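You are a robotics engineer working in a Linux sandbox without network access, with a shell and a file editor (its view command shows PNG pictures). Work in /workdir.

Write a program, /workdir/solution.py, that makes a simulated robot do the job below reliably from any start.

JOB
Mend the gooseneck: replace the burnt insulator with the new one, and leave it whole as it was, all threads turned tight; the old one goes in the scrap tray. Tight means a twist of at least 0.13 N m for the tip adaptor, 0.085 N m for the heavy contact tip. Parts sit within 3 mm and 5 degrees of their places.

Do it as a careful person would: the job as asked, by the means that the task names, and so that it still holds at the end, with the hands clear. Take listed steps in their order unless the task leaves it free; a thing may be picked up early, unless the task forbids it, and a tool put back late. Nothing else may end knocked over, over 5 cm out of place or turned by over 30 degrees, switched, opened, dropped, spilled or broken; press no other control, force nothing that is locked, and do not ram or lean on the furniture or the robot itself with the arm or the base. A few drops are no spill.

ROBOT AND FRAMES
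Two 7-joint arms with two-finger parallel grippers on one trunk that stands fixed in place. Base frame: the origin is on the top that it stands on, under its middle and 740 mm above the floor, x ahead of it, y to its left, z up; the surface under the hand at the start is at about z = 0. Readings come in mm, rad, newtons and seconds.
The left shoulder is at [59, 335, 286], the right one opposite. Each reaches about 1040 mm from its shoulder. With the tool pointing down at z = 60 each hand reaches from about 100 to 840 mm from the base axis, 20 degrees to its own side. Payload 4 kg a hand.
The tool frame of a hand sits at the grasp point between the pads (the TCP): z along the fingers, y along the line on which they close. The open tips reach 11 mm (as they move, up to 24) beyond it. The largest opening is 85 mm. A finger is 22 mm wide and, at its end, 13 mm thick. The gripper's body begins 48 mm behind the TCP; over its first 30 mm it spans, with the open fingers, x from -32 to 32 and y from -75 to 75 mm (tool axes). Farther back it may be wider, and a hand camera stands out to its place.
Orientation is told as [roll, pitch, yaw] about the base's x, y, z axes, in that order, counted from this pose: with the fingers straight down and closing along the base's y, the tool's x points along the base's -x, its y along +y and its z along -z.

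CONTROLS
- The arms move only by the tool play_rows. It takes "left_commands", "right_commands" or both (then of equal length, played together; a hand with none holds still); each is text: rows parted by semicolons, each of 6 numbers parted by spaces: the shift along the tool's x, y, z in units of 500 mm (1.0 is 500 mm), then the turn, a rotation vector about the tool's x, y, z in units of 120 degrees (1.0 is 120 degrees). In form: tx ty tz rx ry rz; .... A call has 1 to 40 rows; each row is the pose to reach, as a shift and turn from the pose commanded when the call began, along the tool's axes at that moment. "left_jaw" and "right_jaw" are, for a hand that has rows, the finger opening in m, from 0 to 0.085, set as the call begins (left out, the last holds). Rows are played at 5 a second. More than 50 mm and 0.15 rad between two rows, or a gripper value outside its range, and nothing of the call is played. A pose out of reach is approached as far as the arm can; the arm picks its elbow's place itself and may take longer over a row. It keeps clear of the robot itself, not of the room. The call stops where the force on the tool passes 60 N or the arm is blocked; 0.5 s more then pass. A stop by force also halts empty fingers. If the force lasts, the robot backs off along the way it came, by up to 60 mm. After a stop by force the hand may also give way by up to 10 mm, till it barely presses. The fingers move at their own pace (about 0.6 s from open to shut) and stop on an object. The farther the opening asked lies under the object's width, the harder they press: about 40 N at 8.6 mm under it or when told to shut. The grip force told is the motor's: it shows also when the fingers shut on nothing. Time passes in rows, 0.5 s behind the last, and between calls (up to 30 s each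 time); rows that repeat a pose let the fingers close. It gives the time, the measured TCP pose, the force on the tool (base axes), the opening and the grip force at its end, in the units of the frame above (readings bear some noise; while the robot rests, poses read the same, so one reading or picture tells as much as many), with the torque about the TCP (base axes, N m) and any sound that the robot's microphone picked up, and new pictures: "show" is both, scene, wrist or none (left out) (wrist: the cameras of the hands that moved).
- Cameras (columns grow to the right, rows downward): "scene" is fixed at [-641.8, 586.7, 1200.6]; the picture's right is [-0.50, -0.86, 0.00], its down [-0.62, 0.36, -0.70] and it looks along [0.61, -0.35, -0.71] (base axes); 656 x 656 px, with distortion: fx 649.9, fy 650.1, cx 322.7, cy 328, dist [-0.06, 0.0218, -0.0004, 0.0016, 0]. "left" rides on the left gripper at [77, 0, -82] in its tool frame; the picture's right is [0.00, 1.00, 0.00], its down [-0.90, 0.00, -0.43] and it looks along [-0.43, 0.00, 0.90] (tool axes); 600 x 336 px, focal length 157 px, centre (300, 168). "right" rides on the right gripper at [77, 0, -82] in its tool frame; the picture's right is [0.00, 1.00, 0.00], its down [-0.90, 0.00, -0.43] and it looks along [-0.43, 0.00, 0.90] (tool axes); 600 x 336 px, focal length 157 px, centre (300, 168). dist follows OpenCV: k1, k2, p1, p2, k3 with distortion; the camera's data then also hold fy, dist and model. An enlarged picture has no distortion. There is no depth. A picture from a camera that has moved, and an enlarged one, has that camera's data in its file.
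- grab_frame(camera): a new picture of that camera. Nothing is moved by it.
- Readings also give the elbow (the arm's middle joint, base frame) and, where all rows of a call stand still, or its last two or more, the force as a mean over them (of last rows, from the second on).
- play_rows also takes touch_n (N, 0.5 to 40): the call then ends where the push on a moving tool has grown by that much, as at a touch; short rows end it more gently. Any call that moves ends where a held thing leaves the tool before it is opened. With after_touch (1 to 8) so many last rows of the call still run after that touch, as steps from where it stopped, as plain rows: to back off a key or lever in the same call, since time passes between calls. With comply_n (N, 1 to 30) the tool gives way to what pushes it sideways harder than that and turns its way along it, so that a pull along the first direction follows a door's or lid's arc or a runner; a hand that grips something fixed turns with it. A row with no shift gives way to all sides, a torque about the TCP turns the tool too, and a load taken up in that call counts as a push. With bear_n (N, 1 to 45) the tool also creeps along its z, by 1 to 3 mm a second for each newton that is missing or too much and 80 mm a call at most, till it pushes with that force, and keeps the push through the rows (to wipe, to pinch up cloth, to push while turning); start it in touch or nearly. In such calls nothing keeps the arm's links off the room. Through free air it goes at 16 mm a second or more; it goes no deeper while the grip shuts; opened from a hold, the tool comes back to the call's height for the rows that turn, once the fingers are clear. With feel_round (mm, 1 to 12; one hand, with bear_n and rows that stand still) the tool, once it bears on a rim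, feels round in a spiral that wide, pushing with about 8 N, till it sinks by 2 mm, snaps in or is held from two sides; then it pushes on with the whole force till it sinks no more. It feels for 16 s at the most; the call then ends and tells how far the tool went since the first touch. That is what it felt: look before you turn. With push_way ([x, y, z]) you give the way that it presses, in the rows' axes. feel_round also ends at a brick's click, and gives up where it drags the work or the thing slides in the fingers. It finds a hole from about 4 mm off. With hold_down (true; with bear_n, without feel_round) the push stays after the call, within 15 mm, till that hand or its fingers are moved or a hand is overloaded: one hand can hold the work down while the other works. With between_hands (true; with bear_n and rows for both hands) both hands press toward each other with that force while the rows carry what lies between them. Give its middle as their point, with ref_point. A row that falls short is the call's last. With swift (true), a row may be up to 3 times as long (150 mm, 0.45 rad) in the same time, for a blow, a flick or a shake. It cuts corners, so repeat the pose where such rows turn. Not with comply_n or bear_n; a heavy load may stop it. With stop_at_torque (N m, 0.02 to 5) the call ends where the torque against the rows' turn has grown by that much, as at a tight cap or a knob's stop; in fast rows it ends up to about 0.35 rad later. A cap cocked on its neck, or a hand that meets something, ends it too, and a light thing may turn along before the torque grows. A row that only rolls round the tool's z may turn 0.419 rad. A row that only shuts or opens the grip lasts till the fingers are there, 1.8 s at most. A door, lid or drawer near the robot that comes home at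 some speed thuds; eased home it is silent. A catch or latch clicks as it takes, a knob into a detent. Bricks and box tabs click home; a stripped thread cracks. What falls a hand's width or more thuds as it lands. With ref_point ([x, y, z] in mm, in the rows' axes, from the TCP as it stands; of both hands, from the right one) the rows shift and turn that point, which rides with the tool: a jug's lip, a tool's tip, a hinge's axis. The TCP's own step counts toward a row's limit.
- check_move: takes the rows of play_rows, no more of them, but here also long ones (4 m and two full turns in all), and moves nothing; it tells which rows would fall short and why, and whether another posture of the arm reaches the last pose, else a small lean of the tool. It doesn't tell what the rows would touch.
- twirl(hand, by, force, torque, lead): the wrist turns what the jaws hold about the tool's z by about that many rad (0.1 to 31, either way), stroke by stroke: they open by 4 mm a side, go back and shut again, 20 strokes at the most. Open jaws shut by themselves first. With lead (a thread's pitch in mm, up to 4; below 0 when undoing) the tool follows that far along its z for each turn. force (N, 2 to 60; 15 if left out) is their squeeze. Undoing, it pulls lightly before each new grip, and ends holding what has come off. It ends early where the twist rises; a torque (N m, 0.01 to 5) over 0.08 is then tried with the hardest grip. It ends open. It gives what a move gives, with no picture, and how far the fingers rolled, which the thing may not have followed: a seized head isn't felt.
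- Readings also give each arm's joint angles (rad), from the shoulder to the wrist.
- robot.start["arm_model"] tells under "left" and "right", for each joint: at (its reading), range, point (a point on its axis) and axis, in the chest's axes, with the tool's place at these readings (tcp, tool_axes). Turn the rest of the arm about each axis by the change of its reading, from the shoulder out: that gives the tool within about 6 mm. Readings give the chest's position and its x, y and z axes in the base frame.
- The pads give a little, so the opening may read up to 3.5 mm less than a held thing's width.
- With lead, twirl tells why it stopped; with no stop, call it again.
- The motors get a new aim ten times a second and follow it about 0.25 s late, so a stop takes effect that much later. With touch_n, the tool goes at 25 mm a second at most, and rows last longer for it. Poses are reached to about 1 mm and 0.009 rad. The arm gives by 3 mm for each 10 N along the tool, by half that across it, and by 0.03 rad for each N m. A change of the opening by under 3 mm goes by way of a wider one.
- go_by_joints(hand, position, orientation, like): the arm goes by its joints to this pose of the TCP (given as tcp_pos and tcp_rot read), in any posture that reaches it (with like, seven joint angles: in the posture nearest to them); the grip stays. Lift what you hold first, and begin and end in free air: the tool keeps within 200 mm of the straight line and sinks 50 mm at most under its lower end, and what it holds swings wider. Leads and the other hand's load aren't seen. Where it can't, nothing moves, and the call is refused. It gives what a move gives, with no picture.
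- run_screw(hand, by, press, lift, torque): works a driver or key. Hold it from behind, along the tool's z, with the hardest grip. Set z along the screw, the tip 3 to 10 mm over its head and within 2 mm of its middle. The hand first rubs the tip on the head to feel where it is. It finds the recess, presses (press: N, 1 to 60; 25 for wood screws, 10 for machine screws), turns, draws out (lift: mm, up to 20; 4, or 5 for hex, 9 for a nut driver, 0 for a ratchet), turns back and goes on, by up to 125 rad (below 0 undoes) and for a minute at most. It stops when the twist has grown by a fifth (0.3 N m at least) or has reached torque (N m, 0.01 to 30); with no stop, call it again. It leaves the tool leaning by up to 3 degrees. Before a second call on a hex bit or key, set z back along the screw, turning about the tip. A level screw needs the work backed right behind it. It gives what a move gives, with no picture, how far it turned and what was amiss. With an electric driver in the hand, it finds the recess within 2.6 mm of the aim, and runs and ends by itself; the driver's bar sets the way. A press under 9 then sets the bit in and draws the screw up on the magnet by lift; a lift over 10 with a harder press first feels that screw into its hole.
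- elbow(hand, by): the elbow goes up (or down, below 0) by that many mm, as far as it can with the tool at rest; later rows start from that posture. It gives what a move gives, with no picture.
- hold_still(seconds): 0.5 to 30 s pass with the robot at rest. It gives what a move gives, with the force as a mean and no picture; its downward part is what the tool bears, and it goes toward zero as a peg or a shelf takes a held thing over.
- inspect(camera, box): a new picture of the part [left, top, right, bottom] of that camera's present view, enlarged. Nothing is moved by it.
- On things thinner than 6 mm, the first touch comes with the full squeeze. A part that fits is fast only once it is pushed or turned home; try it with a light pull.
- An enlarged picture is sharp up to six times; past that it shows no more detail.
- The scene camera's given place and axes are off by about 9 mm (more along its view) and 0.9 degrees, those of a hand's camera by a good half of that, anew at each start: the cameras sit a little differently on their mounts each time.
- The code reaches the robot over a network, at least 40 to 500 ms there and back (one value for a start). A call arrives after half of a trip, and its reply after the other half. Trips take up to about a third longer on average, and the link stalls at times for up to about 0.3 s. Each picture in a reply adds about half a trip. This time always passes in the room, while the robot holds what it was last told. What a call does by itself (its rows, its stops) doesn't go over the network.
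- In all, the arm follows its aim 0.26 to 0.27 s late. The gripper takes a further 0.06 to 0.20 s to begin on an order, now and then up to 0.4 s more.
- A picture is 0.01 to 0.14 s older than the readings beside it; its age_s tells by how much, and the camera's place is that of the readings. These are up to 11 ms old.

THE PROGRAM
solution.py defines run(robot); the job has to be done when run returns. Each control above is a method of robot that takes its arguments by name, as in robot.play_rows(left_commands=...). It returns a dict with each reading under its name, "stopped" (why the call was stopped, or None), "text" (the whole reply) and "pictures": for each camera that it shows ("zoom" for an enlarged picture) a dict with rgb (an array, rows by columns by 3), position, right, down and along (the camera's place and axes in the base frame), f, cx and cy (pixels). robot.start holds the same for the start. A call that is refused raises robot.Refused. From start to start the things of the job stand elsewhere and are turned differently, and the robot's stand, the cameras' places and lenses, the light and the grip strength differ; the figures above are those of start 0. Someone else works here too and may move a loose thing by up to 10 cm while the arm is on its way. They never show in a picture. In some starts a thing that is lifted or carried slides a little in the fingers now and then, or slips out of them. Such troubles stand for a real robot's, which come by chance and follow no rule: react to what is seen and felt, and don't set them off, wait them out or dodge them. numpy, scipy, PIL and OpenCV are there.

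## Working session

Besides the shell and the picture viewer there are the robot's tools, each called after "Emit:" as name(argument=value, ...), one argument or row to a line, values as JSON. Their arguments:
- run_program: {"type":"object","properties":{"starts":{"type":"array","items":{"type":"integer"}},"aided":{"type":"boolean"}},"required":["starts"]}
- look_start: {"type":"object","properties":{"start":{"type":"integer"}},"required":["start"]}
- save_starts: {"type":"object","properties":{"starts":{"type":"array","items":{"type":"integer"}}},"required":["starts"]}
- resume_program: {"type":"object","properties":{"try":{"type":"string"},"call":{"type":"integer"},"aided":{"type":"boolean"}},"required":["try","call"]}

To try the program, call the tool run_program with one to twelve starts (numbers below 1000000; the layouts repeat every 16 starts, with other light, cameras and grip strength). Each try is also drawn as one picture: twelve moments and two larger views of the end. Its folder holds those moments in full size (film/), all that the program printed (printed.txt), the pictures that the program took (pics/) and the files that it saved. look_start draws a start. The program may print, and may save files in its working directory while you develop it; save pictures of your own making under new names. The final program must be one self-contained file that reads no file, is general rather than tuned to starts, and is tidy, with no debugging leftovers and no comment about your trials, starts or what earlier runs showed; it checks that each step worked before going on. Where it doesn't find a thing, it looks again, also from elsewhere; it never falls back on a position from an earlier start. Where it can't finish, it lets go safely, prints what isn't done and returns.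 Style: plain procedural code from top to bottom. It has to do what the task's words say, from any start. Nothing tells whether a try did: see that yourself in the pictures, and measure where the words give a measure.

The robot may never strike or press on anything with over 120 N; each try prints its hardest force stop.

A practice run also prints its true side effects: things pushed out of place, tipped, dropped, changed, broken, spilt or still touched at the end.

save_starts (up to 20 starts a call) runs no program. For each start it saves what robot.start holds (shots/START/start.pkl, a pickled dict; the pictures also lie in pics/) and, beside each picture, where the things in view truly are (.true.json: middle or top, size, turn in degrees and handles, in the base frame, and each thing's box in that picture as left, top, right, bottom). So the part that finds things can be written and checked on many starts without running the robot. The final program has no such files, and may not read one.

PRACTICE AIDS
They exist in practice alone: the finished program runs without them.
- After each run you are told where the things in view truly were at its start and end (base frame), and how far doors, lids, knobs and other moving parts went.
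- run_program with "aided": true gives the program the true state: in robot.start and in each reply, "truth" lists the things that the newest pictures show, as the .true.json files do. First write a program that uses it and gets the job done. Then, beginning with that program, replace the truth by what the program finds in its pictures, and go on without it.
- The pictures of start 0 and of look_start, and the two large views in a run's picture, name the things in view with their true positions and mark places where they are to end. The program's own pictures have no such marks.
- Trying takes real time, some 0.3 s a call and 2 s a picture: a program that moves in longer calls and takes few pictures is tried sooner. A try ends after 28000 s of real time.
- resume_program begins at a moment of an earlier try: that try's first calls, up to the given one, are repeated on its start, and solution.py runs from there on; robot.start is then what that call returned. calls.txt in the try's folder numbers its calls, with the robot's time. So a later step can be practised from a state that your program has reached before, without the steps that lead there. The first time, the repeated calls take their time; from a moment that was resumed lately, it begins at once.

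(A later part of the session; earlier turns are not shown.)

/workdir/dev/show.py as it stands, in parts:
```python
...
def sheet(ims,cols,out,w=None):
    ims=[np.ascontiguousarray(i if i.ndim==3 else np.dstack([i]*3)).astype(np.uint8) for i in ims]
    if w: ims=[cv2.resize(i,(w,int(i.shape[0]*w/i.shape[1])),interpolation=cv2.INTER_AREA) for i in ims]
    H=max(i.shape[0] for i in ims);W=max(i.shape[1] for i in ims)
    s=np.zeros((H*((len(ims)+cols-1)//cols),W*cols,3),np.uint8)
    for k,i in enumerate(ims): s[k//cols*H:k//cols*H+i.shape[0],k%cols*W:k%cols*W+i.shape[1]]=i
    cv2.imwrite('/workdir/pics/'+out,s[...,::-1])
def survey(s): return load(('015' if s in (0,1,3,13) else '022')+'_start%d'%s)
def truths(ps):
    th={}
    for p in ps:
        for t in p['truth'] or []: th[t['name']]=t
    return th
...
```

View /workdir/pics/m1.png

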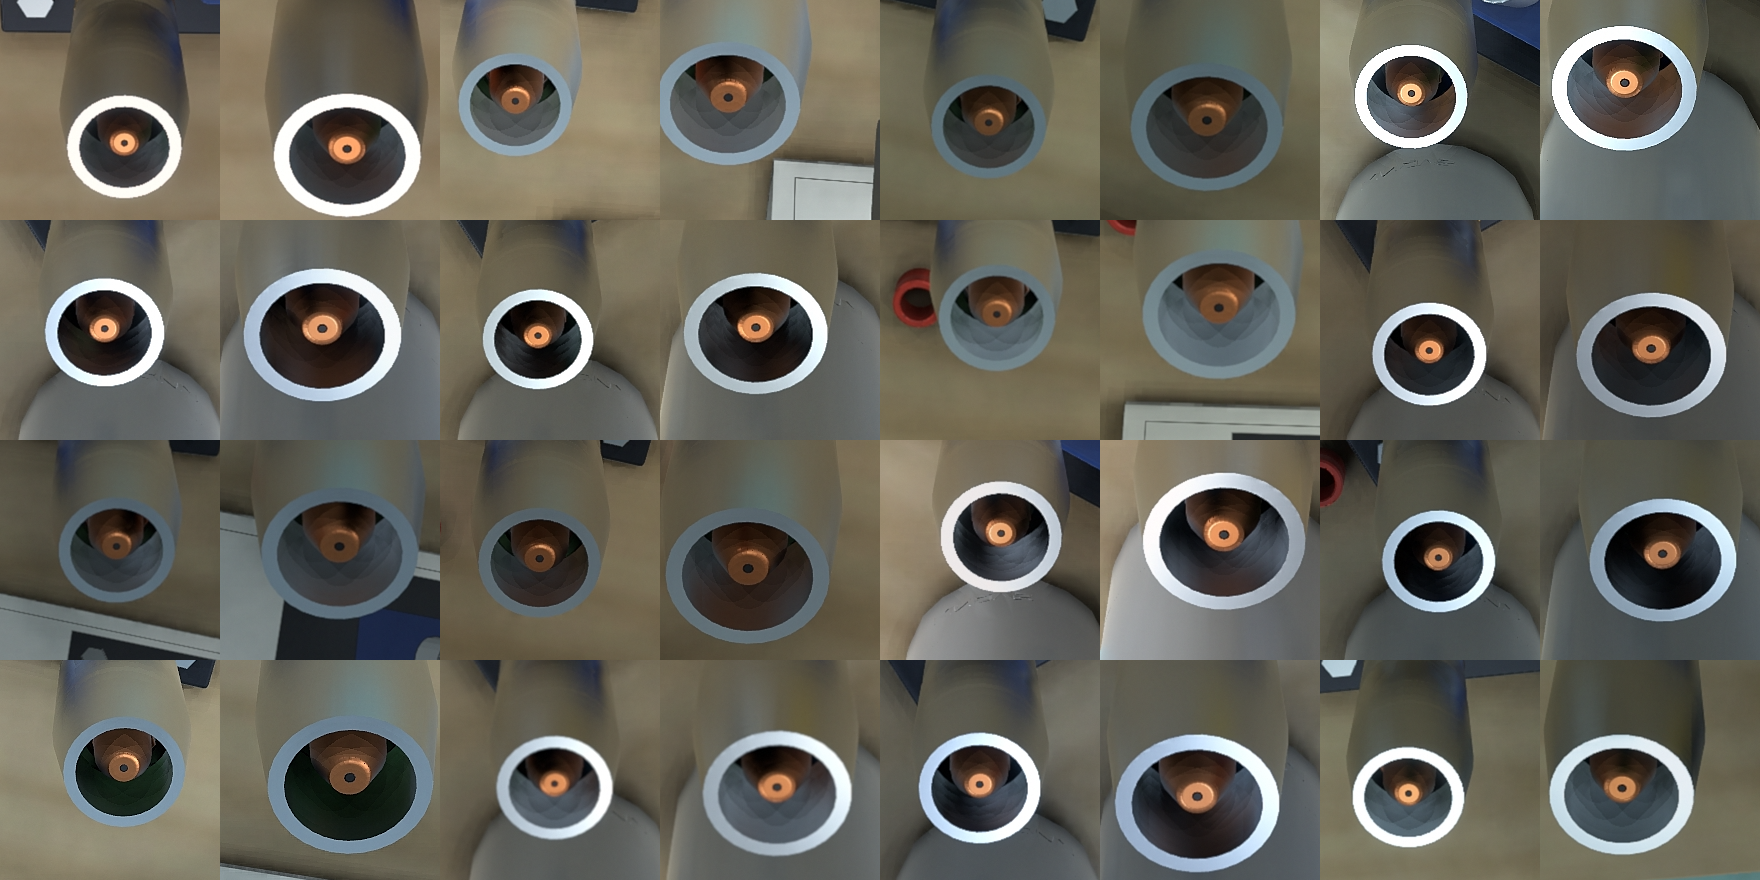

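```bash
cd /workdir && ls -la . src dev && cat src/1_head.py && cat src/2_see.py
```

```text
.:
total 56
drwxr-xr-x  8 agent agent 4096 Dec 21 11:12 .
drwxr-xr-x 22 root  root  4096 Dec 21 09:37 ..
drwxr-xr-x  2 agent agent 4096 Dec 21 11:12 dev
-rwxr-xr-x  1 agent agent   60 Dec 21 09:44 mk.sh
-rwxr-xr-x  1 agent agent   61 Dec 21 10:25 mk2.sh
-rwxr-xr-x  1 agent agent   61 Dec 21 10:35 mk3.sh
drwxr-xr-x  2 agent agent 4096 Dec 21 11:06 pics
drwxr-xr-x 45 agent agent 4096 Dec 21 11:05 runs
-rw-r--r--  1 agent agent  516 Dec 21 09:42 sheet.py
drwxr-xr-x 18 agent agent 4096 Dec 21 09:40 shots
-rw-r--r--  1 agent agent 6934 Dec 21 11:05 solution.py
drwxr-xr-x  2 agent agent 4096 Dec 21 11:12 src
drwxr-xr-x  3 agent agent 4096 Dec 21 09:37 start0

dev:
total 72
drwxr-xr-x 2 agent agent 4096 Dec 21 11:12 .
drwxr-xr-x 8 agent agent 4096 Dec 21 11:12 ..
-rw-r--r-- 1 agent agent 4999 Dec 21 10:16 base.py
-rw-r--r-- 1 agent agent 3786 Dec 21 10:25 base2.py
-rw-r--r-- 1 agent agent 6015 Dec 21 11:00 base3.py
-rw-r--r-- 1 agent agent  871 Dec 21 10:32 cam.py
-rw-r--r-- 1 agent agent 1212 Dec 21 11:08 col.py
-rw-r--r-- 1 agent agent 1888 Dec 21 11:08 colstat.py
-rw-r--r-- 1 agent agent  473 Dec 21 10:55 feel.py
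-rwxr-xr-x 1 agent agent  243 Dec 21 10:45 lg.sh
-rwxr-xr-x 1 agent agent  325 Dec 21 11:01 lg2.sh
-rw-r--r-- 1 agent agent 6304 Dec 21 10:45 mech.py
-rw-r--r-- 1 agent agent  971 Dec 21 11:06 show.py
-rw-r--r-- 1 agent agent 1030 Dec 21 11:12 t1.py
-rw-r--r-- 1 agent agent  568 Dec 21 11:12 tsee.py

src:
total 24
drwxr-xr-x 2 agent agent 4096 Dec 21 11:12 .
drwxr-xr-x 8 agent agent 4096 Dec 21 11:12 ..
-rw-r--r-- 1 agent agent 3646 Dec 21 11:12 1_head.py
-rw-r--r-- 1 agent agent 9609 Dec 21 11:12 2_see.py
"""Mends the gooseneck: swaps its burnt insulator for the new one.

One arm takes off the nozzle and the spatter guard, unscrews the "head" (adaptor, diffuser and
contact tip in one piece), stands it in the guard, swaps the insulators and builds all up again.
The other arm helps with what lies out of the first one's reach.

Lengths are in mm, angles in rad. A pose of a hand is [x, y, z, yaw, pitch] of its TCP.
A place of a part is [x, y, z, heading, lean]: the middle of its foot and the way its axis points.
"""
import re
from types import SimpleNamespace

import cv2
import numpy as np
from scipy.optimize import least_squares
from scipy.spatial.transform import Rotation

HANDS = ('left', 'right')
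TURN = 2 * np.pi
HEX = TURN / 6
DOWN = np.diag([-1.0, 1.0, -1.0])
UP = np.array([0.0, 0.0, 1.0])

# Ranges of log(red/green), log(blue/green) and log(brightness), counted from the bench's wood.
COLOURS = {
    'wood': ((-0.06, 0.07), (-0.14, 0.10), (-1.0, 0.6)),
    'plate': ((-0.30, -0.13), (0.26, 0.47), (-2.0, -0.45)),
    'blue': ((-0.80, -0.22), (0.50, 1.20), (-1.3, 0.4)),
    'yellow': ((-0.05, 0.22), (-1.60, -0.25), (-1.3, 0.7)),
    'white': ((-0.22, -0.05), (0.10, 0.36), (-0.4, 1.3)),
    'steel': ((-0.35, -0.02), (0.10, 0.50), (-0.6, 1.5)),
    'red': ((0.22, 1.60), (-0.05, 0.50), (-1.9, 0.6)),
    'green': ((-0.90, -0.20), (-0.25, 0.19), (-1.7, 0.6)),
    'copper': ((0.15, 0.80), (-0.50, 0.08), (-1.5, 0.9)),
    'burnt': ((-0.08, 0.30), (0.08, 0.36), (-1.9, -0.4)),
}

# shape: stretches (from height, radius, to height, radius, colour) along the axis; bore: radius
# of the opening on top; home: height of the foot on the gooseneck; grip: height of the TCP over
# the foot; width: between the pads there; lip: where the finger ends go on the lying part.
PARTS = {
    'nozzle': SimpleNamespace(shape=[(0, 14, 62, 14, 'steel'), (62, 14, 80, 11.5, 'steel')],
                              bore=9, home=125, grip=65, width=28, lip=30),
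    'guard': SimpleNamespace(shape=[(0, 10.3, 14, 10.3, 'green')],
                             bore=7.7, home=171, grip=26.5, width=20.4, lip=0),
    'head': SimpleNamespace(shape=[(12, 9, 23, 9, 'yellow'), (23, 9.2, 41, 9.2, 'white'),
                                   (41, 6.5, 58, 6.5, 'copper'), (58, 5.8, 72.5, 3.5, 'copper')],
                            bore=0, home=130, grip=68.5, width=12, lip=22),
    'burnt insulator': SimpleNamespace(shape=[(0, 10.5, 16, 10.5, 'burnt')],
                                       bore=0, home=125, grip=26.5, width=20.8, lip=0),
    'new insulator': SimpleNamespace(shape=[(0, 10.5, 16, 10.5, 'red')],
                                     bore=7.5, home=125, grip=26.5, width=20.8, lip=0),
}

CELL = 5
GRID = np.stack(np.meshgrid(np.arange(-400, 900, CELL), np.arange(-800, 800, CELL),
                            indexing='ij'), -1).astype(float)

S = SimpleNamespace()  # what is known of the robot and the bench; filled by begin()


class Setback(Exception):
    """A try that failed and may be made again."""


class Unfinished(Exception):
    """The job can't go on."""


def unit(vectors):
    return vectors / (np.linalg.norm(vectors, axis=-1, keepdims=True) + 1e-9)


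def toward(angle):
    return np.array([np.cos(angle), np.sin(angle), 0.0])


def lattice(*ranges):
    """All combinations of the given values, one to a row."""
    return np.stack(np.meshgrid(*ranges, indexing='ij'), -1).reshape(-1, len(ranges)).astype(float)


def placed(points, site):
    """Points given in the frame of a thing at site = (x, y, yaw), in the base frame."""
    return Rotation.from_euler('z', site[2]).apply(points) + [site[0], site[1], 0]


# ---------------------------------------------------------------- pictures

def log_colour(rgb):
    level = np.log(cv2.GaussianBlur(rgb.astype(np.float32), (0, 0), 0.6) + 6)
    return np.dstack([level[..., 0] - level[..., 1], level[..., 2] - level[..., 1], level.mean(-1)])


def wood_colour(views):
    """The bench's colour as one camera sees it: the large, mildly warm share of its pictures."""
    colours = np.concatenate([view.colour[::3, ::3].reshape(-1, 3) for view in views])
    warmth = colours[:, 0] - colours[:, 1]
    chosen = (warmth > 0.05) & (warmth < 0.6)
    for _ in range(4):
        if not chosen.any():
            raise Unfinished('the bench is not in sight')
        wood = np.median(colours[chosen], 0)
        chosen = np.abs(warmth - wood[0] + wood[1]) < 0.1
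    return wood


def make_view(hand, picture):
    return SimpleNamespace(
        hand=hand, colour=log_colour(picture['rgb']), f=picture['f'],
        position=np.array(picture['position'], float),
        centre=np.array([picture['cx'], picture['cy']]) - 0.5,
        axes=np.column_stack([picture['right'], picture['down'], picture['along']]))


def mask(view, colour):
    low, high = (np.array(COLOURS[colour]).T + S.wood[view.hand]).astype(float)
    return cv2.inRange(view.colour, low, high).astype(np.float32) / 255


def camera(view, mount=None):
    """Place and axes of a view's camera, with the error of its mount taken out."""
    mount = S.mount[view.hand] if mount is None else mount
    return view.position + view.axes @ mount[:3], view.axes @ Rotation.from_rotvec(mount[3:]).as_matrix()


def project(view, points, mount=None):
    position, axes = camera(view, mount)
    seen = (points - position) @ axes
    return seen[..., :2] / np.maximum(seen[..., 2:], 1e-2) * view.f + view.centre


def sample(image, pixels):
    pixels = np.clip(pixels, -9, 9999).astype(np.float32)
    return cv2.remap(image, pixels[..., 0], pixels[..., 1], cv2.INTER_LINEAR)


# ---------------------------------------------------------------- large things on the bench

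def layer(views, colour, height):
    """For each cell at that height, the share of the views that show the colour there."""
    points = np.dstack([GRID, np.full(GRID.shape[:2], float(height))])
    hits, count = 0, 0
    for view in views:
        pixels = project(view, points)
        open_view = np.ones(view.colour.shape[:2], np.float32)
        open_view[200:] = 0  # the hand's own fingers
        hits += sample(mask(view, colour) * open_view, pixels)
        count += sample(open_view, pixels)
    return hits / (count + 0.3)


def match(views, pattern, yaws, near=None, within=np.inf):
    """The site (x, y, yaw) at which a pattern of (colour, weight, points) fits best, and its score."""
    pad = 60
    layers = {(colour, z): np.pad(layer(views, colour, z), pad)
              for colour, _, points in pattern for z in set(points[:, 2])}
    rows, columns = GRID.shape[:2]
    allowed = True if near is None else np.linalg.norm(GRID - near[:2], axis=-1) < within
    best, best_score = None, -np.inf
    for yaw in yaws:
        score = np.zeros((rows, columns), np.float32)
        for colour, weight, points in pattern:
            shifts = np.round(placed(points, (0, 0, yaw))[:, :2] / CELL).astype(int) + pad
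            for (i, j), z in zip(shifts, points[:, 2]):
                score += weight / len(points) * layers[colour, z][i:i + rows, j:j + columns]
        cell = np.unravel_index(np.argmax(np.where(allowed, score, -9)), score.shape)
        if score[cell] > best_score:
            best, best_score = np.r_[GRID[cell], yaw], score[cell]
    return best, best_score


def border(left, right, half_width, z):
    """Points round a rectangle."""
    return np.vstack([lattice(np.linspace(left, right, 9), [-half_width, half_width], [z]),
                      lattice([left, right], np.linspace(-half_width, half_width, 7), [z])])


def find_gooseneck(views, near=None):
    """Site of the nozzle's axis, found by the black plate and its blue block."""
    pattern = [('plate', 0.3, border(-42, 116, 39, 10)), ('wood', 0.3, border(-56, 130, 53, 0)),
               ('blue', 0.4, lattice([60, 70, 80], [-15, 0, 15], [35]))]
    yaws = np.arange(0, TURN, 0.05) if near is None else near[2] + np.arange(-0.2, 0.2, 0.01)
    site, score = match(views, pattern, yaws, near, 30)
    note('gooseneck', site, score)
    return site if score > 0.35 else None


def find_tray(views):
    pattern = [('yellow', 1.0, np.vstack([border(-54, 54, 39, 15), border(-25, 25, 15, 15)])),
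               ('yellow', -1.0, border(-78, 78, 63, 15))]
    site, score = match(views, pattern, np.arange(0, np.pi, 0.1))
    note('tray', site, score)
    return site if score > 0.3 else None


def sheet(across, rises):
    """Points on the leaflet's leaning sheet, counted from the middle of its lower edge."""
    grid = lattice(across, rises)
    return np.column_stack([grid[:, 0], 0.5 * grid[:, 1], grid[:, 1]])


def find_leaflet(views):
    inside = sheet(np.linspace(-200, 200, 9), [10, 90, 170, 250])
    before = lattice(np.linspace(-200, 200, 9), [-12], [0])
    beside = sheet([-225, 225], [10, 90, 170])
    pattern = [('white', 0.6, inside), ('wood', -1.0, inside), ('wood', 0.3, before), ('wood', 0.1, beside)]
    site, score = match(views, pattern, np.arange(0, TURN, 0.05), S.neck, 650)
    note('leaflet', site, score)
    return site if score > 0.4 else None


def bare_wood(views):
    """For each cell, how far the bare bench reaches around it."""
    points = np.dstack([GRID, np.zeros(GRID.shape[:2])])
    bare = np.zeros(GRID.shape[:2], bool)
    for view in views:
        wood = cv2.erode(mask(view, 'wood'), np.ones((3, 3)))
        bare |= sample(wood, project(view, points)) > 0.9
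    return cv2.distanceTransform(bare.astype(np.uint8), cv2.DIST_L2, 5) * CELL


# ---------------------------------------------------------------- the parts

def axis_of(places):
    heading, lean = places[..., 3], places[..., 4]
    return np.stack([np.sin(lean) * np.cos(heading), np.sin(lean) * np.sin(heading), np.cos(lean)], -1)


def length_of(name):
    return PARTS[name].shape[-1][2]


def point_on(place, height):
    return place[..., :3] + height * axis_of(place)


def contour(name, standing):
    """Points on a part's outline: height, radius, angle from the camera's side, the outward
    direction (along the radius, along the axis) and the colour within."""
    part = PARTS[name]
    _, _, top, top_radius, top_colour = part.shape[-1]
    foot, foot_radius, _, _, foot_colour = part.shape[0]
    around, half = np.arange(0, TURN, TURN / 20), np.linspace(-1.3, 1.3, 8)
    points = [(top, part.bore, a, -1, 0, top_colour) for a in around if standing and part.bore]
    if standing and name == 'nozzle':  # its sides mirror the bench, only the rim shows
        return points + [(top, top_radius, a, 1, 0, top_colour) for a in around]
    points += [(top - 0.3, top_radius - 0.3, np.pi + a, 1, 1, top_colour) for a in half]
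    points += [(foot + 0.3, foot_radius - 0.3, a, 1, -1, foot_colour) for a in half]
    for low, low_radius, high, high_radius, colour in part.shape:
        for share in np.linspace(0.15, 0.85, 3 + int(high - low) // 12):
            height, radius = low + share * (high - low), low_radius + share * (high_radius - low_radius)
            points += [(height, radius, a, 1, 0, colour) for a in (-np.pi / 2, np.pi / 2)]
    return points


def likeness(view, name, places, span):
    """From 0 to 1 for each place: how well the part's outline, looked at span mm to both
    sides, parts its own colour from another one."""
    points = contour(name, np.cos(places[0, 4]) > 0.7)
    height, radius, angle, outward, onward = (np.array([p[k] for p in points])[:, None] for k in range(5))
    colours = np.array([p[5] for p in points])
    eye = camera(view)[0]
    reach = max(1.2, span * view.f / np.linalg.norm(point_on(places, length_of(name)).mean(0) - eye))
    image = cv2.GaussianBlur(view.colour, (0, 0), 0.45 * reach)
    masks = {colour: cv2.GaussianBlur(mask(view, colour), (0, 0), 0.45 * reach) for colour in set(colours)}
    scores = []
    for batch in np.array_split(places, len(places) // 8000 + 1):
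        axis = axis_of(batch)[:, None]
        sight = eye - point_on(batch, length_of(name) / 2)[:, None]
        facing = (sight * axis).sum(-1, keepdims=True)
        near_side = unit(sight - facing * axis) * np.where(facing > 0, 1, -1)
        radial = np.cos(angle) * near_side + np.sin(angle) * np.cross(axis, near_side)
        edge = batch[:, None, :3] + height * axis + radius * radial
        pixels = project(view, edge)
        normal = reach * unit(project(view, edge + 0.1 * (outward * radial + onward * axis)) - pixels)
        step = np.linalg.norm(sample(image, pixels + normal) - sample(image, pixels - normal), axis=-1)
        for colour, own in masks.items():
            here = colours == colour
            step[:, here] = np.tanh(step[:, here] / 0.3) * sample(own, (pixels - normal)[:, here])
        scores.append(step.mean(1))
    return np.concatenate(scores)


def fit(views, name, places, moves, span=1.0):
    """The best of these places, bettered along the given moves, and its likeness."""
    moves = np.array(moves, float)
    steps = lattice(*[[-1, 0, 1]] * len(moves)) @ moves
    for scale in (1, 1, 1, 0.5, 0.5, 0.25, 0.25, 0.12):
        scores = np.mean([likeness(view, name, places, max(0.6, span * scale)) for view in views], 0)
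        best = places[np.argmax(scores)]
        places = best + scale * steps
    return best, scores.max()
```

```bash
cd /workdir && cat dev/base3.py && cat dev/mech.py && cat dev/tsee.py dev/t1.py dev/show.py dev/cam.py
```

```text
import numpy as np, cv2, pickle, time, re
from types import SimpleNamespace
from scipy.spatial.transform import Rotation
np.set_printoptions(precision=2, suppress=True, linewidth=200)
FLIP = np.diag([-1.0, 1.0, -1.0])
HANDS = ('left', 'right')
S = SimpleNamespace(robot=None, read={}, aim={}, held_frame={}, base={}, sense={}, pics=[], log=None)
TAU = 2 * np.pi
def log(*a):
    if S.log is None: S.log = open('log.txt', 'w')
    print('%.1f' % S.read['time_s'], *a, file=S.log, flush=True)
def call(name, **args):
    reply = getattr(S.robot, name)(**args)
    S.read.update({k: v for k, v in reply.items() if k != 'pictures'})
    return reply
def notes(r):
    return [l[:250] for l in r['text'].split('\n') if not l.startswith(('time', 'left_', 'right_', 'chest', 'stops so far')) and 'allow' not in l]
def frame(pose):
    return Rotation.from_euler('ZY', pose[3:5]).as_matrix() @ FLIP
def tool(h):
    return np.array(S.read[h + '_tcp_pos'], float), Rotation.from_euler('xyz', S.read[h + '_tcp_rot']).as_matrix() @ FLIP
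def bearing(h, p):
    d = np.asarray(p)[:2] - S.base[h]
    return np.arctan2(d[1], d[0])
def wound(h, pose):
    pose = np.array(pose, float)
    pose[3] = bearing(h, pose) + (pose[3] - bearing(h, pose)) % TAU
    return pose
def measured(h):
    p, R = tool(h)
    yaw = np.arctan2(-R[0, 1], R[1, 1])
    z = Rotation.from_euler('z', -yaw).apply(R[:, 2])
    return wound(h, [*p, yaw, np.arctan2(-z[0], -z[2])])
def subdivide(start, way, step):
    rows = []
    for end in way:
        d = np.asarray(end, float) - start
        shift = np.linalg.norm(d[:3])
        rolls = shift < 0.01 and abs(d[4]) < 1e-6
        n = int(np.ceil(max(shift / step, np.hypot(d[3], d[4]) / (0.4 if rolls else 0.14), 1e-9)))
        rows += [start + d * (i + 1) / n for i in range(n)]
        start = start + d
    return rows
def text(h, rows):
    p, R = S.aim[h][:3], S.held_frame[h]
    lines, last = [], np.zeros(3)
    for q in rows:
        turn = Rotation.from_matrix(R.T @ frame(q)).as_rotvec()
        if np.linalg.norm(turn - last) > np.pi:
            turn -= TAU * turn / np.linalg.norm(turn)
        last = turn
        lines.append(' '.join('%.6f' % v for v in np.r_[R.T @ (q[:3] - p) / 500, turn / np.radians(120)]))
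    return '; '.join(lines)
def play(h, way, step=45., jaw=None, tag='', **kw):
    rows = subdivide(S.aim[h], way, step)
    if jaw is not None: kw[h + '_jaw'] = jaw / 1000
    for i in range(0, len(rows), 40):
        part = rows[i:i + 40]
        r = call('play_rows', **{h + '_commands': text(h, part)}, **kw)
        m = measured(h)
        bad = r['stopped'] or 'out of reach' in r['text'] or 'bear_n' in kw
        e = m - part[-1]
        w = Rotation.from_matrix(tool(h)[1] @ frame(part[-1]).T).as_rotvec() * 1000
        log(tag, m[:3], 'err', e[:3], w.round(), 'F', r[h + '_force'], 'M', r[h + '_moment'], 'w', r[h + '_grip_width'], notes(r))
        S.aim[h] = part[-1].copy(); S.held_frame[h] = frame(part[-1])
        if r['stopped'] and 'left the tool' in r['stopped']:
            print('TROUBLE', tag, r['time_s'], r['stopped']); log('TROUBLE', r['stopped'])
            for k in range(3):
                snap(h, 'trouble'); T(); call('hold_still', seconds=1)
            call('grab_frame', camera='scene'); T(); dump(); raise SystemExit
        if bad:
            S.aim[h][:3] = m[:3]
            if np.linalg.norm(w) > 12:
                S.aim[h][3] = m[3]; S.held_frame[h] = tool(h)[1]
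            break
    return r
def check(h, way):
    rows = []; a = S.aim[h]
    for b in way:
        n = int(max(1, np.ceil(abs(b[3] - a[3]) / 1.5)))
        rows += [a + (b - a) * (i + 1) / n for i in range(n)]; a = b
    return call('check_move', **{h + '_commands': text(h, rows)})['text']
def begin(robot):
    S.robot = robot
    S.read.update({k: v for k, v in robot.start.items() if k != 'pictures'})
    for h in HANDS:
        S.base[h] = np.array([60., 330. if h == 'left' else -330.])
        S.sense[h] = -1 if h == 'left' else 1
        S.aim[h] = measured(h); S.aim[h][4] = 0; S.held_frame[h] = frame(S.aim[h])
def P(h, p, rho, pitch=0):
    return np.array([p[0], p[1], p[2], bearing(h, p) + rho, pitch], float)
def at(h, **k):
    a = S.aim[h].copy()
    for n, v in k.items():
        if n[0] == 'd': a['x y z yaw pitch'.split().index(n[1:])] += v
        else: a['x y z yaw pitch'.split().index(n)] = v
    return a
def snap(h, tag, box=None):
    if box is None: p = call('grab_frame', camera=h)['pictures'][h]
    else: p = call('inspect', camera=h, box=[int(b) for b in box])['pictures']['zoom']
    p = dict(p); p.update(tag=tag, hand=h, truth=S.read.get('truth'), read={k: v for k, v in S.read.items() if k not in ('truth', 'text', 'arm_model')})
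    S.pics.append(p)
    return p
def pix(h, X):
    p, Q = tool(h)
    d = Q.T @ (np.array(X, float) - p) - [77, 0, -82]
    z = d @ [-0.43, 0, 0.9028]
    return 300 + 157.1 * d[1] / z, 168 + 157.1 * (d @ [-0.9028, 0, -0.43]) / z
def zoom(h, tag, X, half=50):
    u, v = pix(h, X); hv = round(half * 0.56)
    u = np.clip(u, half, 600 - half); v = np.clip(v, hv, 336 - hv)
    return snap(h, tag, [round(u - half), round(v - hv), round(u - half) + 2 * half, round(v - hv) + 2 * hv])
def truth(name):
    for t in S.read.get('truth', []):
        if t['name'] == name: return t
def T(*names):
    log('   T', '; '.join('%s %s %s %s' % (t['name'], t['centre'], t['yaw'], t['tilt']) for t in S.read.get('truth', []) if any(n in t['name'] for n in names or ('tip', 'diff', 'guard', 'nozzle', 'insul'))))
def dump():
    pickle.dump(S.pics, open('pics.pkl', 'wb'))
def park(h, N):
    a = bearing(h, N) - S.sense[h] * np.pi / 2
    p = np.r_[S.base[h] + 230 * np.array([np.cos(a), np.sin(a)]), 450]
    r = call('go_by_joints', hand=h, position=list(p), orientation=[0, 0, float((a + TAU) % TAU - np.pi)], like=[S.sense[h] * a, -0.2, 0, 1.57, 0, 1.76, 0])
    log('park', notes(r), r[h + '_joint angles'], r[h + '_tcp_pos'])
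    S.aim[h] = P(h, p, np.pi); S.held_frame[h] = frame(S.aim[h])
def see(h, *names):
    snap(h, 'see'); T(*names)
def over(h, xy, z, rho=None, top=None, jaw=None, tag='over'):
    a = S.aim[h]
    if rho is None: rho = a[3] - bearing(h, a)
    g = P(h, [xy[0], xy[1], z], rho)
    top = max(z, a[2]) if top is None else top
    way = [at(h, z=top), np.r_[g[:2], top, g[3:]], g]
    return play(h, way + [g], step=40, jaw=jaw, tag=tag)
def settle(h, xy):
    for k in range(3):
        e = np.array(xy[:2]) - tool(h)[0][:2]
        if np.linalg.norm(e) < 0.35: break
        play(h, [at(h, dx=e[0], dy=e[1])] * 2, tag='settle')
def jaw(h, w):
    return play(h, [at(h)], jaw=w, tag='jaw')
def window(h, N, z):
    rho = S.aim[h][3] - bearing(h, N)
    ends = []
    for d, lim in ((-1, 0.3), (1, 5.98)):
        rhos = np.arange(rho, lim, d * 0.15)
        t = check(h, [P(h, [N[0], N[1], z], r) for r in rhos])
        m = re.search(r'row (\d+)', t)
        ends.append(rhos[int(m.group(1)) - 3] if m else rhos[-1])
    log('window', z, np.degrees(ends))
    return np.array(ends) + bearing(h, N)
def run(robot):
    begin(robot)
    N = np.array(truth('push-on nozzle')['centre']); hexyaw = np.radians(truth('push-on nozzle')['yaw'])
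    I = np.array(truth('insulator')['centre'])
    A, B = HANDS if N[1] < 0 else HANDS[::-1]
    park(B, N)
    rho = 4.9
    spots = [s for s in [(250, -60), (250, -260), (255, -160), (250, 30)] if np.linalg.norm(I[:2] - s) > 85]
    play(A, [P(A, S.aim[A], rho), P(A, [N[0], N[1], 320], rho)], jaw=50)
    over(A, N, 245); settle(A, N)
    lo, hi = window(A, N, 166)
    # nozzle
    play(A, [at(A, z=190)], step=15, tag='down'); jaw(A, 0)
    off_n = N[:2] - tool(A)[0][:2]; yaw_n = S.aim[A][3]
    play(A, [at(A, z=205)], step=4, tag='pull'); play(A, [at(A, z=285)], step=15, tag='lift')
    over(A, spots[0], 75); see(A, 'nozzle')
    play(A, [at(A, z=60)], step=2, touch_n=3, tag='set'); jaw(A, 50)
    over(A, N, 230, rho, top=240, jaw=40); see(A); settle(A, N)
    # guard
    play(A, [at(A, z=197)], step=10, tag='down'); jaw(A, 0)
    play(A, [at(A, z=245)], step=8, tag='lift')
    over(A, spots[1], 36); see(A, 'guard')
    play(A, [at(A, z=22)], step=2, touch_n=3, tag='set'); jaw(A, 40)
    play(A, [at(A, dz=30)]); see(A, 'guard'); G = np.array(truth('spatter guard')['centre'])
    over(A, N, 230, rho, top=240); settle(A, N)
    # break loose
    def aligned(y, ref, up): 
        k = (y - ref) / (np.pi / 3)
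        return ref + (np.ceil(k) if up else np.floor(k)) * np.pi / 3
    y = aligned(lo + 0.1, hexyaw + np.pi / 6 - 0.15, True)
    play(A, [at(A, yaw=y)]); play(A, [at(A, z=166)], step=10); settle(A, N); jaw(A, 0)
    for k in range(4): play(A, [at(A, dyaw=np.radians(7.5))], tag='break')
    hexyaw += np.radians(30)
    jaw(A, 32); play(A, [at(A, z=202)], step=15); see(A, 'tip', 'diff')
    total = np.radians(30)
    while total < TAU * 3.6:
        y = aligned(lo, hexyaw, True)
        play(A, [at(A), at(A, yaw=y)], jaw=26, tag='back')
        turn = min(np.floor((hi - y) / (np.pi / 3)) * np.pi / 3, np.pi)
        r = play(A, [at(A), at(A, dyaw=turn)], jaw=0, tag='undo')
        total += turn
    log('total', total / TAU)
    play(A, [at(A, dz=3)], step=2, tag='pulltest'); see(A)
    play(A, [at(A, z=255)], step=6, tag='lift')
    tip = np.array(truth('heavy contact tip')['centre']); 
    over(A, G, 90, rho); see(A); settle(A, G)
    play(A, [at(A, z=66)], step=2, touch_n=3, tag='stand'); jaw(A, 30)
    hex_rho = S.aim[A][3]
    play(A, [at(A, dz=45)], step=15); see(A); zoom(A, 'stand', [G[0], G[1], 60], 70)
    # burnt
    over(A, N, 185, rho, top=200, jaw=40); settle(A, N); zoom(A, 'burnt', [N[0], N[1], 138])
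    play(A, [at(A, z=151)], step=10, tag='down'); jaw(A, 0)
    play(A, [at(A, z=185)], step=6, tag='lift'); see(A, 'insul')
    over(A, [175, 65], 36); play(A, [at(A, z=22)], step=2, touch_n=3, tag='set'); jaw(A, 40)
    # new
    over(A, I, 70, rho, top=230); see(A, 'insul'); I = np.array(truth('insulator')['centre']); over(A, I, 60); settle(A, I); zoom(A, 'new', I)
    play(A, [at(A, z=27)], step=10, tag='down'); jaw(A, 0); zoom(A, 'newheld', I)
    over(A, N, 175, rho, top=190); settle(A, N); see(A, 'insul'); zoom(A, 'newover', [N[0], N[1], 150])
    play(A, [at(A, z=148)], step=2, touch_n=4, tag='insert'); jaw(A, 40); see(A, 'insul')
    # assembly
    play(A, [at(A, z=190)], step=20, jaw=30)
    over(A, G, 120); see(A); G = np.array(truth('heavy contact tip')['centre']); settle(A, G)
    play(A, [at(A, z=71)], step=10); jaw(A, 0)
    play(A, [at(A, dz=25)], step=8); over(A, N, 216, top=225); settle(A, N); see(A); zoom(A, 'stubover', [N[0], N[1], 150])
    play(A, [at(A, z=195)], step=2, touch_n=4, tag='insert'); see(A)
    hexyaw = S.aim[A][3]
    total = 0
    while total < TAU * 5:
        y = aligned(hi, hexyaw, False)
        play(A, [at(A), at(A, yaw=y)], jaw=26, tag='back')
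        turn = min(np.floor((y - lo) / (np.pi / 3)) * np.pi / 3, np.pi)
        jaw(A, 0)
        r = play(A, [at(A, dyaw=-turn * k / 12, dz=-0.7 * k / 12) for k in range(1, 13)], stop_at_torque=0.1, tag='do')
        total += turn
        if r['stopped']: break
        S.aim[A][2] += 0.0
    log('total', total / TAU); see(A, 'tip', 'diff')
    for k in range(15):
        if -S.read[A + '_moment'][2] > 0.25 or S.read[A + '_moment'][2] > 0.25: break
        play(A, [at(A, dyaw=-0.1)], tag='tighten')
    jaw(A, 40); play(A, [at(A, z=245)], step=15); see(A)
    # guard
    over(A, G, 70, rho); see(A, 'guard'); G = np.array(truth('spatter guard')['centre']); settle(A, G)
    play(A, [at(A, z=26)], step=10); jaw(A, 0)
    over(A, N, 235, top=245); settle(A, N); see(A, 'guard')
    play(A, [at(A, z=193)], step=2, touch_n=4, tag='insert'); jaw(A, 40); play(A, [at(A, z=245)], step=15, jaw=50); see(A, 'guard')
    # nozzle
    over(A, spots[0], 125); see(A, 'nozzle'); Z = np.array(truth('push-on nozzle')['centre']); over(A, Z, 125); settle(A, Z)
    play(A, [at(A, z=65)], step=10); jaw(A, 0)
    over(A, N, 275, top=285); settle(A, N); see(A, 'nozzle')
    play(A, [at(A, z=186)], step=3, touch_n=4, tag='insert'); see(A, 'nozzle')
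    for k in range(6):
        play(A, [at(A, dz=-1.5)], tag='push')
        if S.read[A + '_force'][2] > 20: break
    see(A, 'nozzle')
    play(A, [at(A, dz=3)]); jaw(A, 50); play(A, [at(A, z=280)], step=20); see(A)
    dump()
import sys,time; sys.path.insert(0,'dev')
from show import *
from cam import G
src=open('src/1_head.py').read()+open('src/2_see.py').read()
exec(src)
np.set_printoptions(precision=2,suppress=True,linewidth=200)
last={}
def note(*a): last[a[0]]=a[1:]
def setup(ps):
    S.mount={h:np.zeros(6) for h in HANDS}
    vs=[make_view(p['hand'],p) for p in ps]
    for v,p in zip(vs,ps): v.tag=p['tag']; v.rgb=p['rgb']; v.truth=p['truth']; v.read=p['read']
    S.wood={h:wood_colour([v for v in vs if v.hand==h and v.f<200][:3]) for h in set(v.hand for v in vs)}
    return vs
exec(open('dev/tsee.py').read())
ims=[]
w=lambda a:(a+180)%360-180
for s in range(16):
    ps=survey(s); th=truths(ps); vs=setup(ps); t=time.time()
    sv=[v for v in vs if v.tag=='survey']; al=[v for v in vs if v.f<200]
    g=find_gooseneck(sv); o='%2d neck %s %4.1f %.2f'%(s,g[:2]-G[s][:2],w(np.degrees(g[2])-G[s][2]),last['gooseneck'][1])
    S.neck=g
    g2=find_gooseneck(al,g); o+=' > %s %4.1f'%(g2[:2]-G[s][:2],w(np.degrees(g2[2])-G[s][2]))
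    tr=th.get('scrap tray',th.get('scrap')); tc=tr.get('centre',tr.get('top'))
    find_tray(al); g,sc=last['tray']; o+=' tray %s %.2f'%(g[:2]-tc[:2],sc)
    L=th['leaflet']; la=np.radians(L['yaw']); edge=placed(np.array([[0,-96.5,0]]),(*L['centre'][:2],la))[0]
    for vv in (sv,al):
        find_leaflet(vv); g,sc=last['leaflet']; o+=' leaf %s %.0f %.2f'%(placed(np.array([[*(g[:2]-edge[:2]),0]]),(0,0,-la))[0,:2].round(),w(np.degrees(g[2]-la)),sc)
    d=bare_wood(al); ims.append(np.clip(d*4+(d>0)*60,0,255)[::-1,::-1])
    print(o,'%.1fs'%(time.time()-t))
sheet(ims,6,'m1.png')
import pickle,sys,numpy as np,cv2
def load(run): return pickle.load(open(f'/workdir/runs/{run}/pics.pkl','rb'))
def sheet(ims,cols,out,w=None):
    ims=[np.ascontiguousarray(i if i.ndim==3 else np.dstack([i]*3)).astype(np.uint8) for i in ims]
    if w: ims=[cv2.resize(i,(w,int(i.shape[0]*w/i.shape[1])),interpolation=cv2.INTER_AREA) for i in ims]
    H=max(i.shape[0] for i in ims);W=max(i.shape[1] for i in ims)
    s=np.zeros((H*((len(ims)+cols-1)//cols),W*cols,3),np.uint8)
    for k,i in enumerate(ims): s[k//cols*H:k//cols*H+i.shape[0],k%cols*W:k%cols*W+i.shape[1]]=i
    cv2.imwrite('/workdir/pics/'+out,s[...,::-1])
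def survey(s): return load(('015' if s in (0,1,3,13) else '022')+'_start%d'%s)
def truths(ps):
    th={}
    for p in ps:
        for t in p['truth'] or []: th[t['name']]=t
    return th
def proj(p,X):
    d=np.asarray(X,float)-p['position']; z=d@p['along']
    return np.stack([p['cx']+p['f']*(d@p['right'])/z,p['cy']+p['f']*(d@p['down'])/z],-1)
import numpy as np, cv2, pickle, json
def ray(p,u,v):
    x=np.array([[[u,v]]],float)
    if 'dist' in p:
        K=np.array([[p['f'],0,p['cx']],[0,p.get('fy',p['f']),p['cy']],[0,0,1]])
        a,b=cv2.undistortPoints(x,K,p['dist'])[0,0]
    else: a,b=(u-p['cx'])/p['f'],(v-p['cy'])/p['f']
    return p['right']*a+p['down']*b+p['along']
def onz(p,u,v,z=0):
    d=ray(p,u,v); return p['position']+d*(z-p['position'][2])/d[2]
G={0:(42,155,-90),15:(92,105,-90),1:(108,-205,90),6:(108,-205,90),8:(108,-205,90),2:(158,-155,90),9:(158,-155,90),12:(158,-155,90),3:(210,292,-135),10:(210,292,-135)}
for s in (4,5,7,11,13,14): G[s]=(203,-285,-45)
def bench(s,P):
    x,y,a=G[s%16]; a=np.radians(a); d=np.array(P[:2])-[x,y]
    return np.array([d@[np.cos(a),np.sin(a)],d@[-np.sin(a),np.cos(a)]]).round()
def start(s): return pickle.load(open(f'/workdir/shots/{s}/start.pkl','rb'))
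```

View /workdir/start0/pics/000_scene.png

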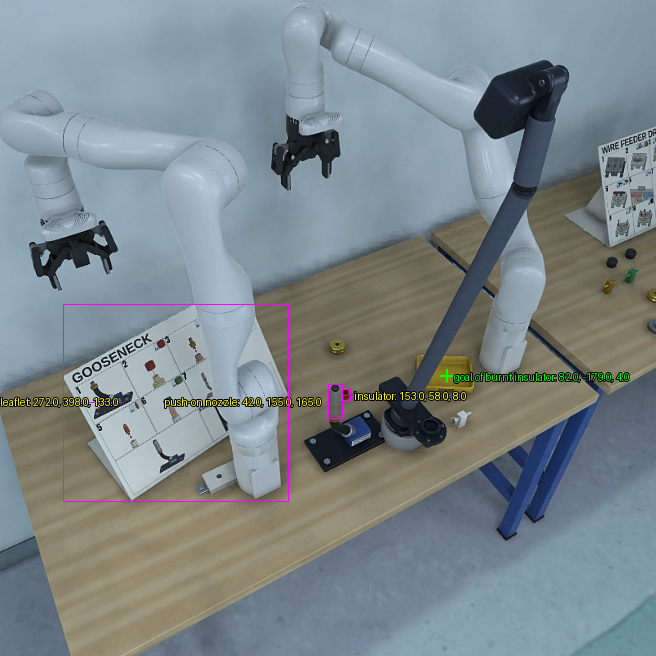

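```bash
cd /workdir && cat solution.py | sed -n '/^def run/,$p' && cat > /tmp/a.py <<'E'
import sys; sys.path.insert(0,'dev')
from show import *
ps=survey(0)
print([(p['tag'],p['hand'],round(p['f'])) for p in ps])
sheet([p['rgb'] for p in ps if p['f']<200],3,'s0.png')
for k,t in truths(ps).items(): print(t)
E
python3 /tmp/a.py
```

```text
def run(robot):
    begin(robot)
    N = np.array(truth('push-on nozzle')['centre'])
    for h in HANDS:
        rho = S.aim[h][3] - bearing(h, S.aim[h])
        for r in ([5.24, 3.14, 1.05] if rho > np.pi else [1.05, 3.14, 5.24]):
            play(h, [P(h, S.aim[h], r)] * 2)
            snap(h, 'survey')
    A, B = HANDS if N[1] < 0 else HANDS[::-1]
    park(B, N)
    s = -S.sense[A]
    rho = np.pi + s * 1.6
    mid = np.r_[N[:2] + 0.25 * (S.base[A] - N[:2]) + [80, 0], 330]
    play(A, [P(A, S.aim[A], rho), P(A, mid, rho), P(A, [N[0], N[1], 290], rho)], jaw=50)
    log(S.read[A + '_joint angles'])
    snap(A, 'n0'); zoom(A, 'z0', N + [0, 0, 38])
    for k, (z, dr, dx) in enumerate([(290, 2.6, 0), (260, 0.6, 0), (240, 1.6, 0), (240, 2.6, 0)]):
        play(A, [P(A, [N[0], N[1], z], np.pi + s * dr)] * 2)
        if k < 2: snap(A, 'n%d' % (k + 1))
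        zoom(A, 'z%d' % (k + 1), N + [0, 0, 38])
    dump()
[('survey', 'left', 157), ('survey', 'left', 157), ('survey', 'left', 157), ('survey', 'right', 157), ('survey', 'right', 157), ('survey', 'right', 157), ('n0', 'right', 157), ('z0', 'right', 943), ('n1', 'right', 157), ('z1', 'right', 943), ('n2', 'right', 157), ('z2', 'right', 943), ('z3', 'right', 943), ('z4', 'right', 943)]
{'name': 'insulator', 'centre': [153.0, 58.0, 8.0], 'size': [21.0, 21.0, 16.0], 'yaw': -95.0, 'tilt': 0, 'foot_top_z': [0.0, 16.0]}
{'name': 'push-on nozzle', 'centre': [42.0, 155.0, 165.0], 'size': [28.0, 28.0, 80.0], 'yaw': -90.0, 'tilt': 0, 'foot_top_z': [125.0, 205.0]}
{'name': 'scrap', 'top': [82.0, -179.0, 4.0], 'size': [124.0, 94.0], 'yaw': -124.0}
{'name': 'leaflet', 'centre': [272.0, 398.0, 133.0], 'size': [420.0, 193.0, 265.0], 'yaw': -78.0, 'tilt': 0, 'foot_top_z': [0.0, 265.0]}
{'name': 'heavy contact tip', 'centre': [42.0, 155.0, 182.0], 'size': [14.0, 12.0, 41.0], 'yaw': -90.0, 'tilt': 0, 'foot_top_z': [162.0, 203.0]}
{'name': 'inlet guide', 'centre': [-48.0, -125.0, 20.0], 'size': [50.0, 18.0, 40.0], 'yaw': -92.0, 'tilt': 0, 'foot_top_z': [0.0, 40.0]}
{'name': 'grooved drive roll', 'centre': [292.0, -5.0, 10.0], 'size': [40.0, 40.0, 20.0], 'yaw': -96.0, 'tilt': 0, 'foot_top_z': [0.0, 20.0]}
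{'name': 'scrap tray', 'centre': [82.0, -179.0, 13.0], 'size': [130.0, 100.0, 25.0], 'yaw': -124.0, 'tilt': 0, 'foot_top_z': [0.0, 25.0]}
{'name': 'spatter guard', 'centre': [42.0, 155.0, 178.0], 'size': [21.0, 21.0, 14.0], 'yaw': -90.0, 'tilt': 0, 'foot_top_z': [171.0, 185.0]}
```

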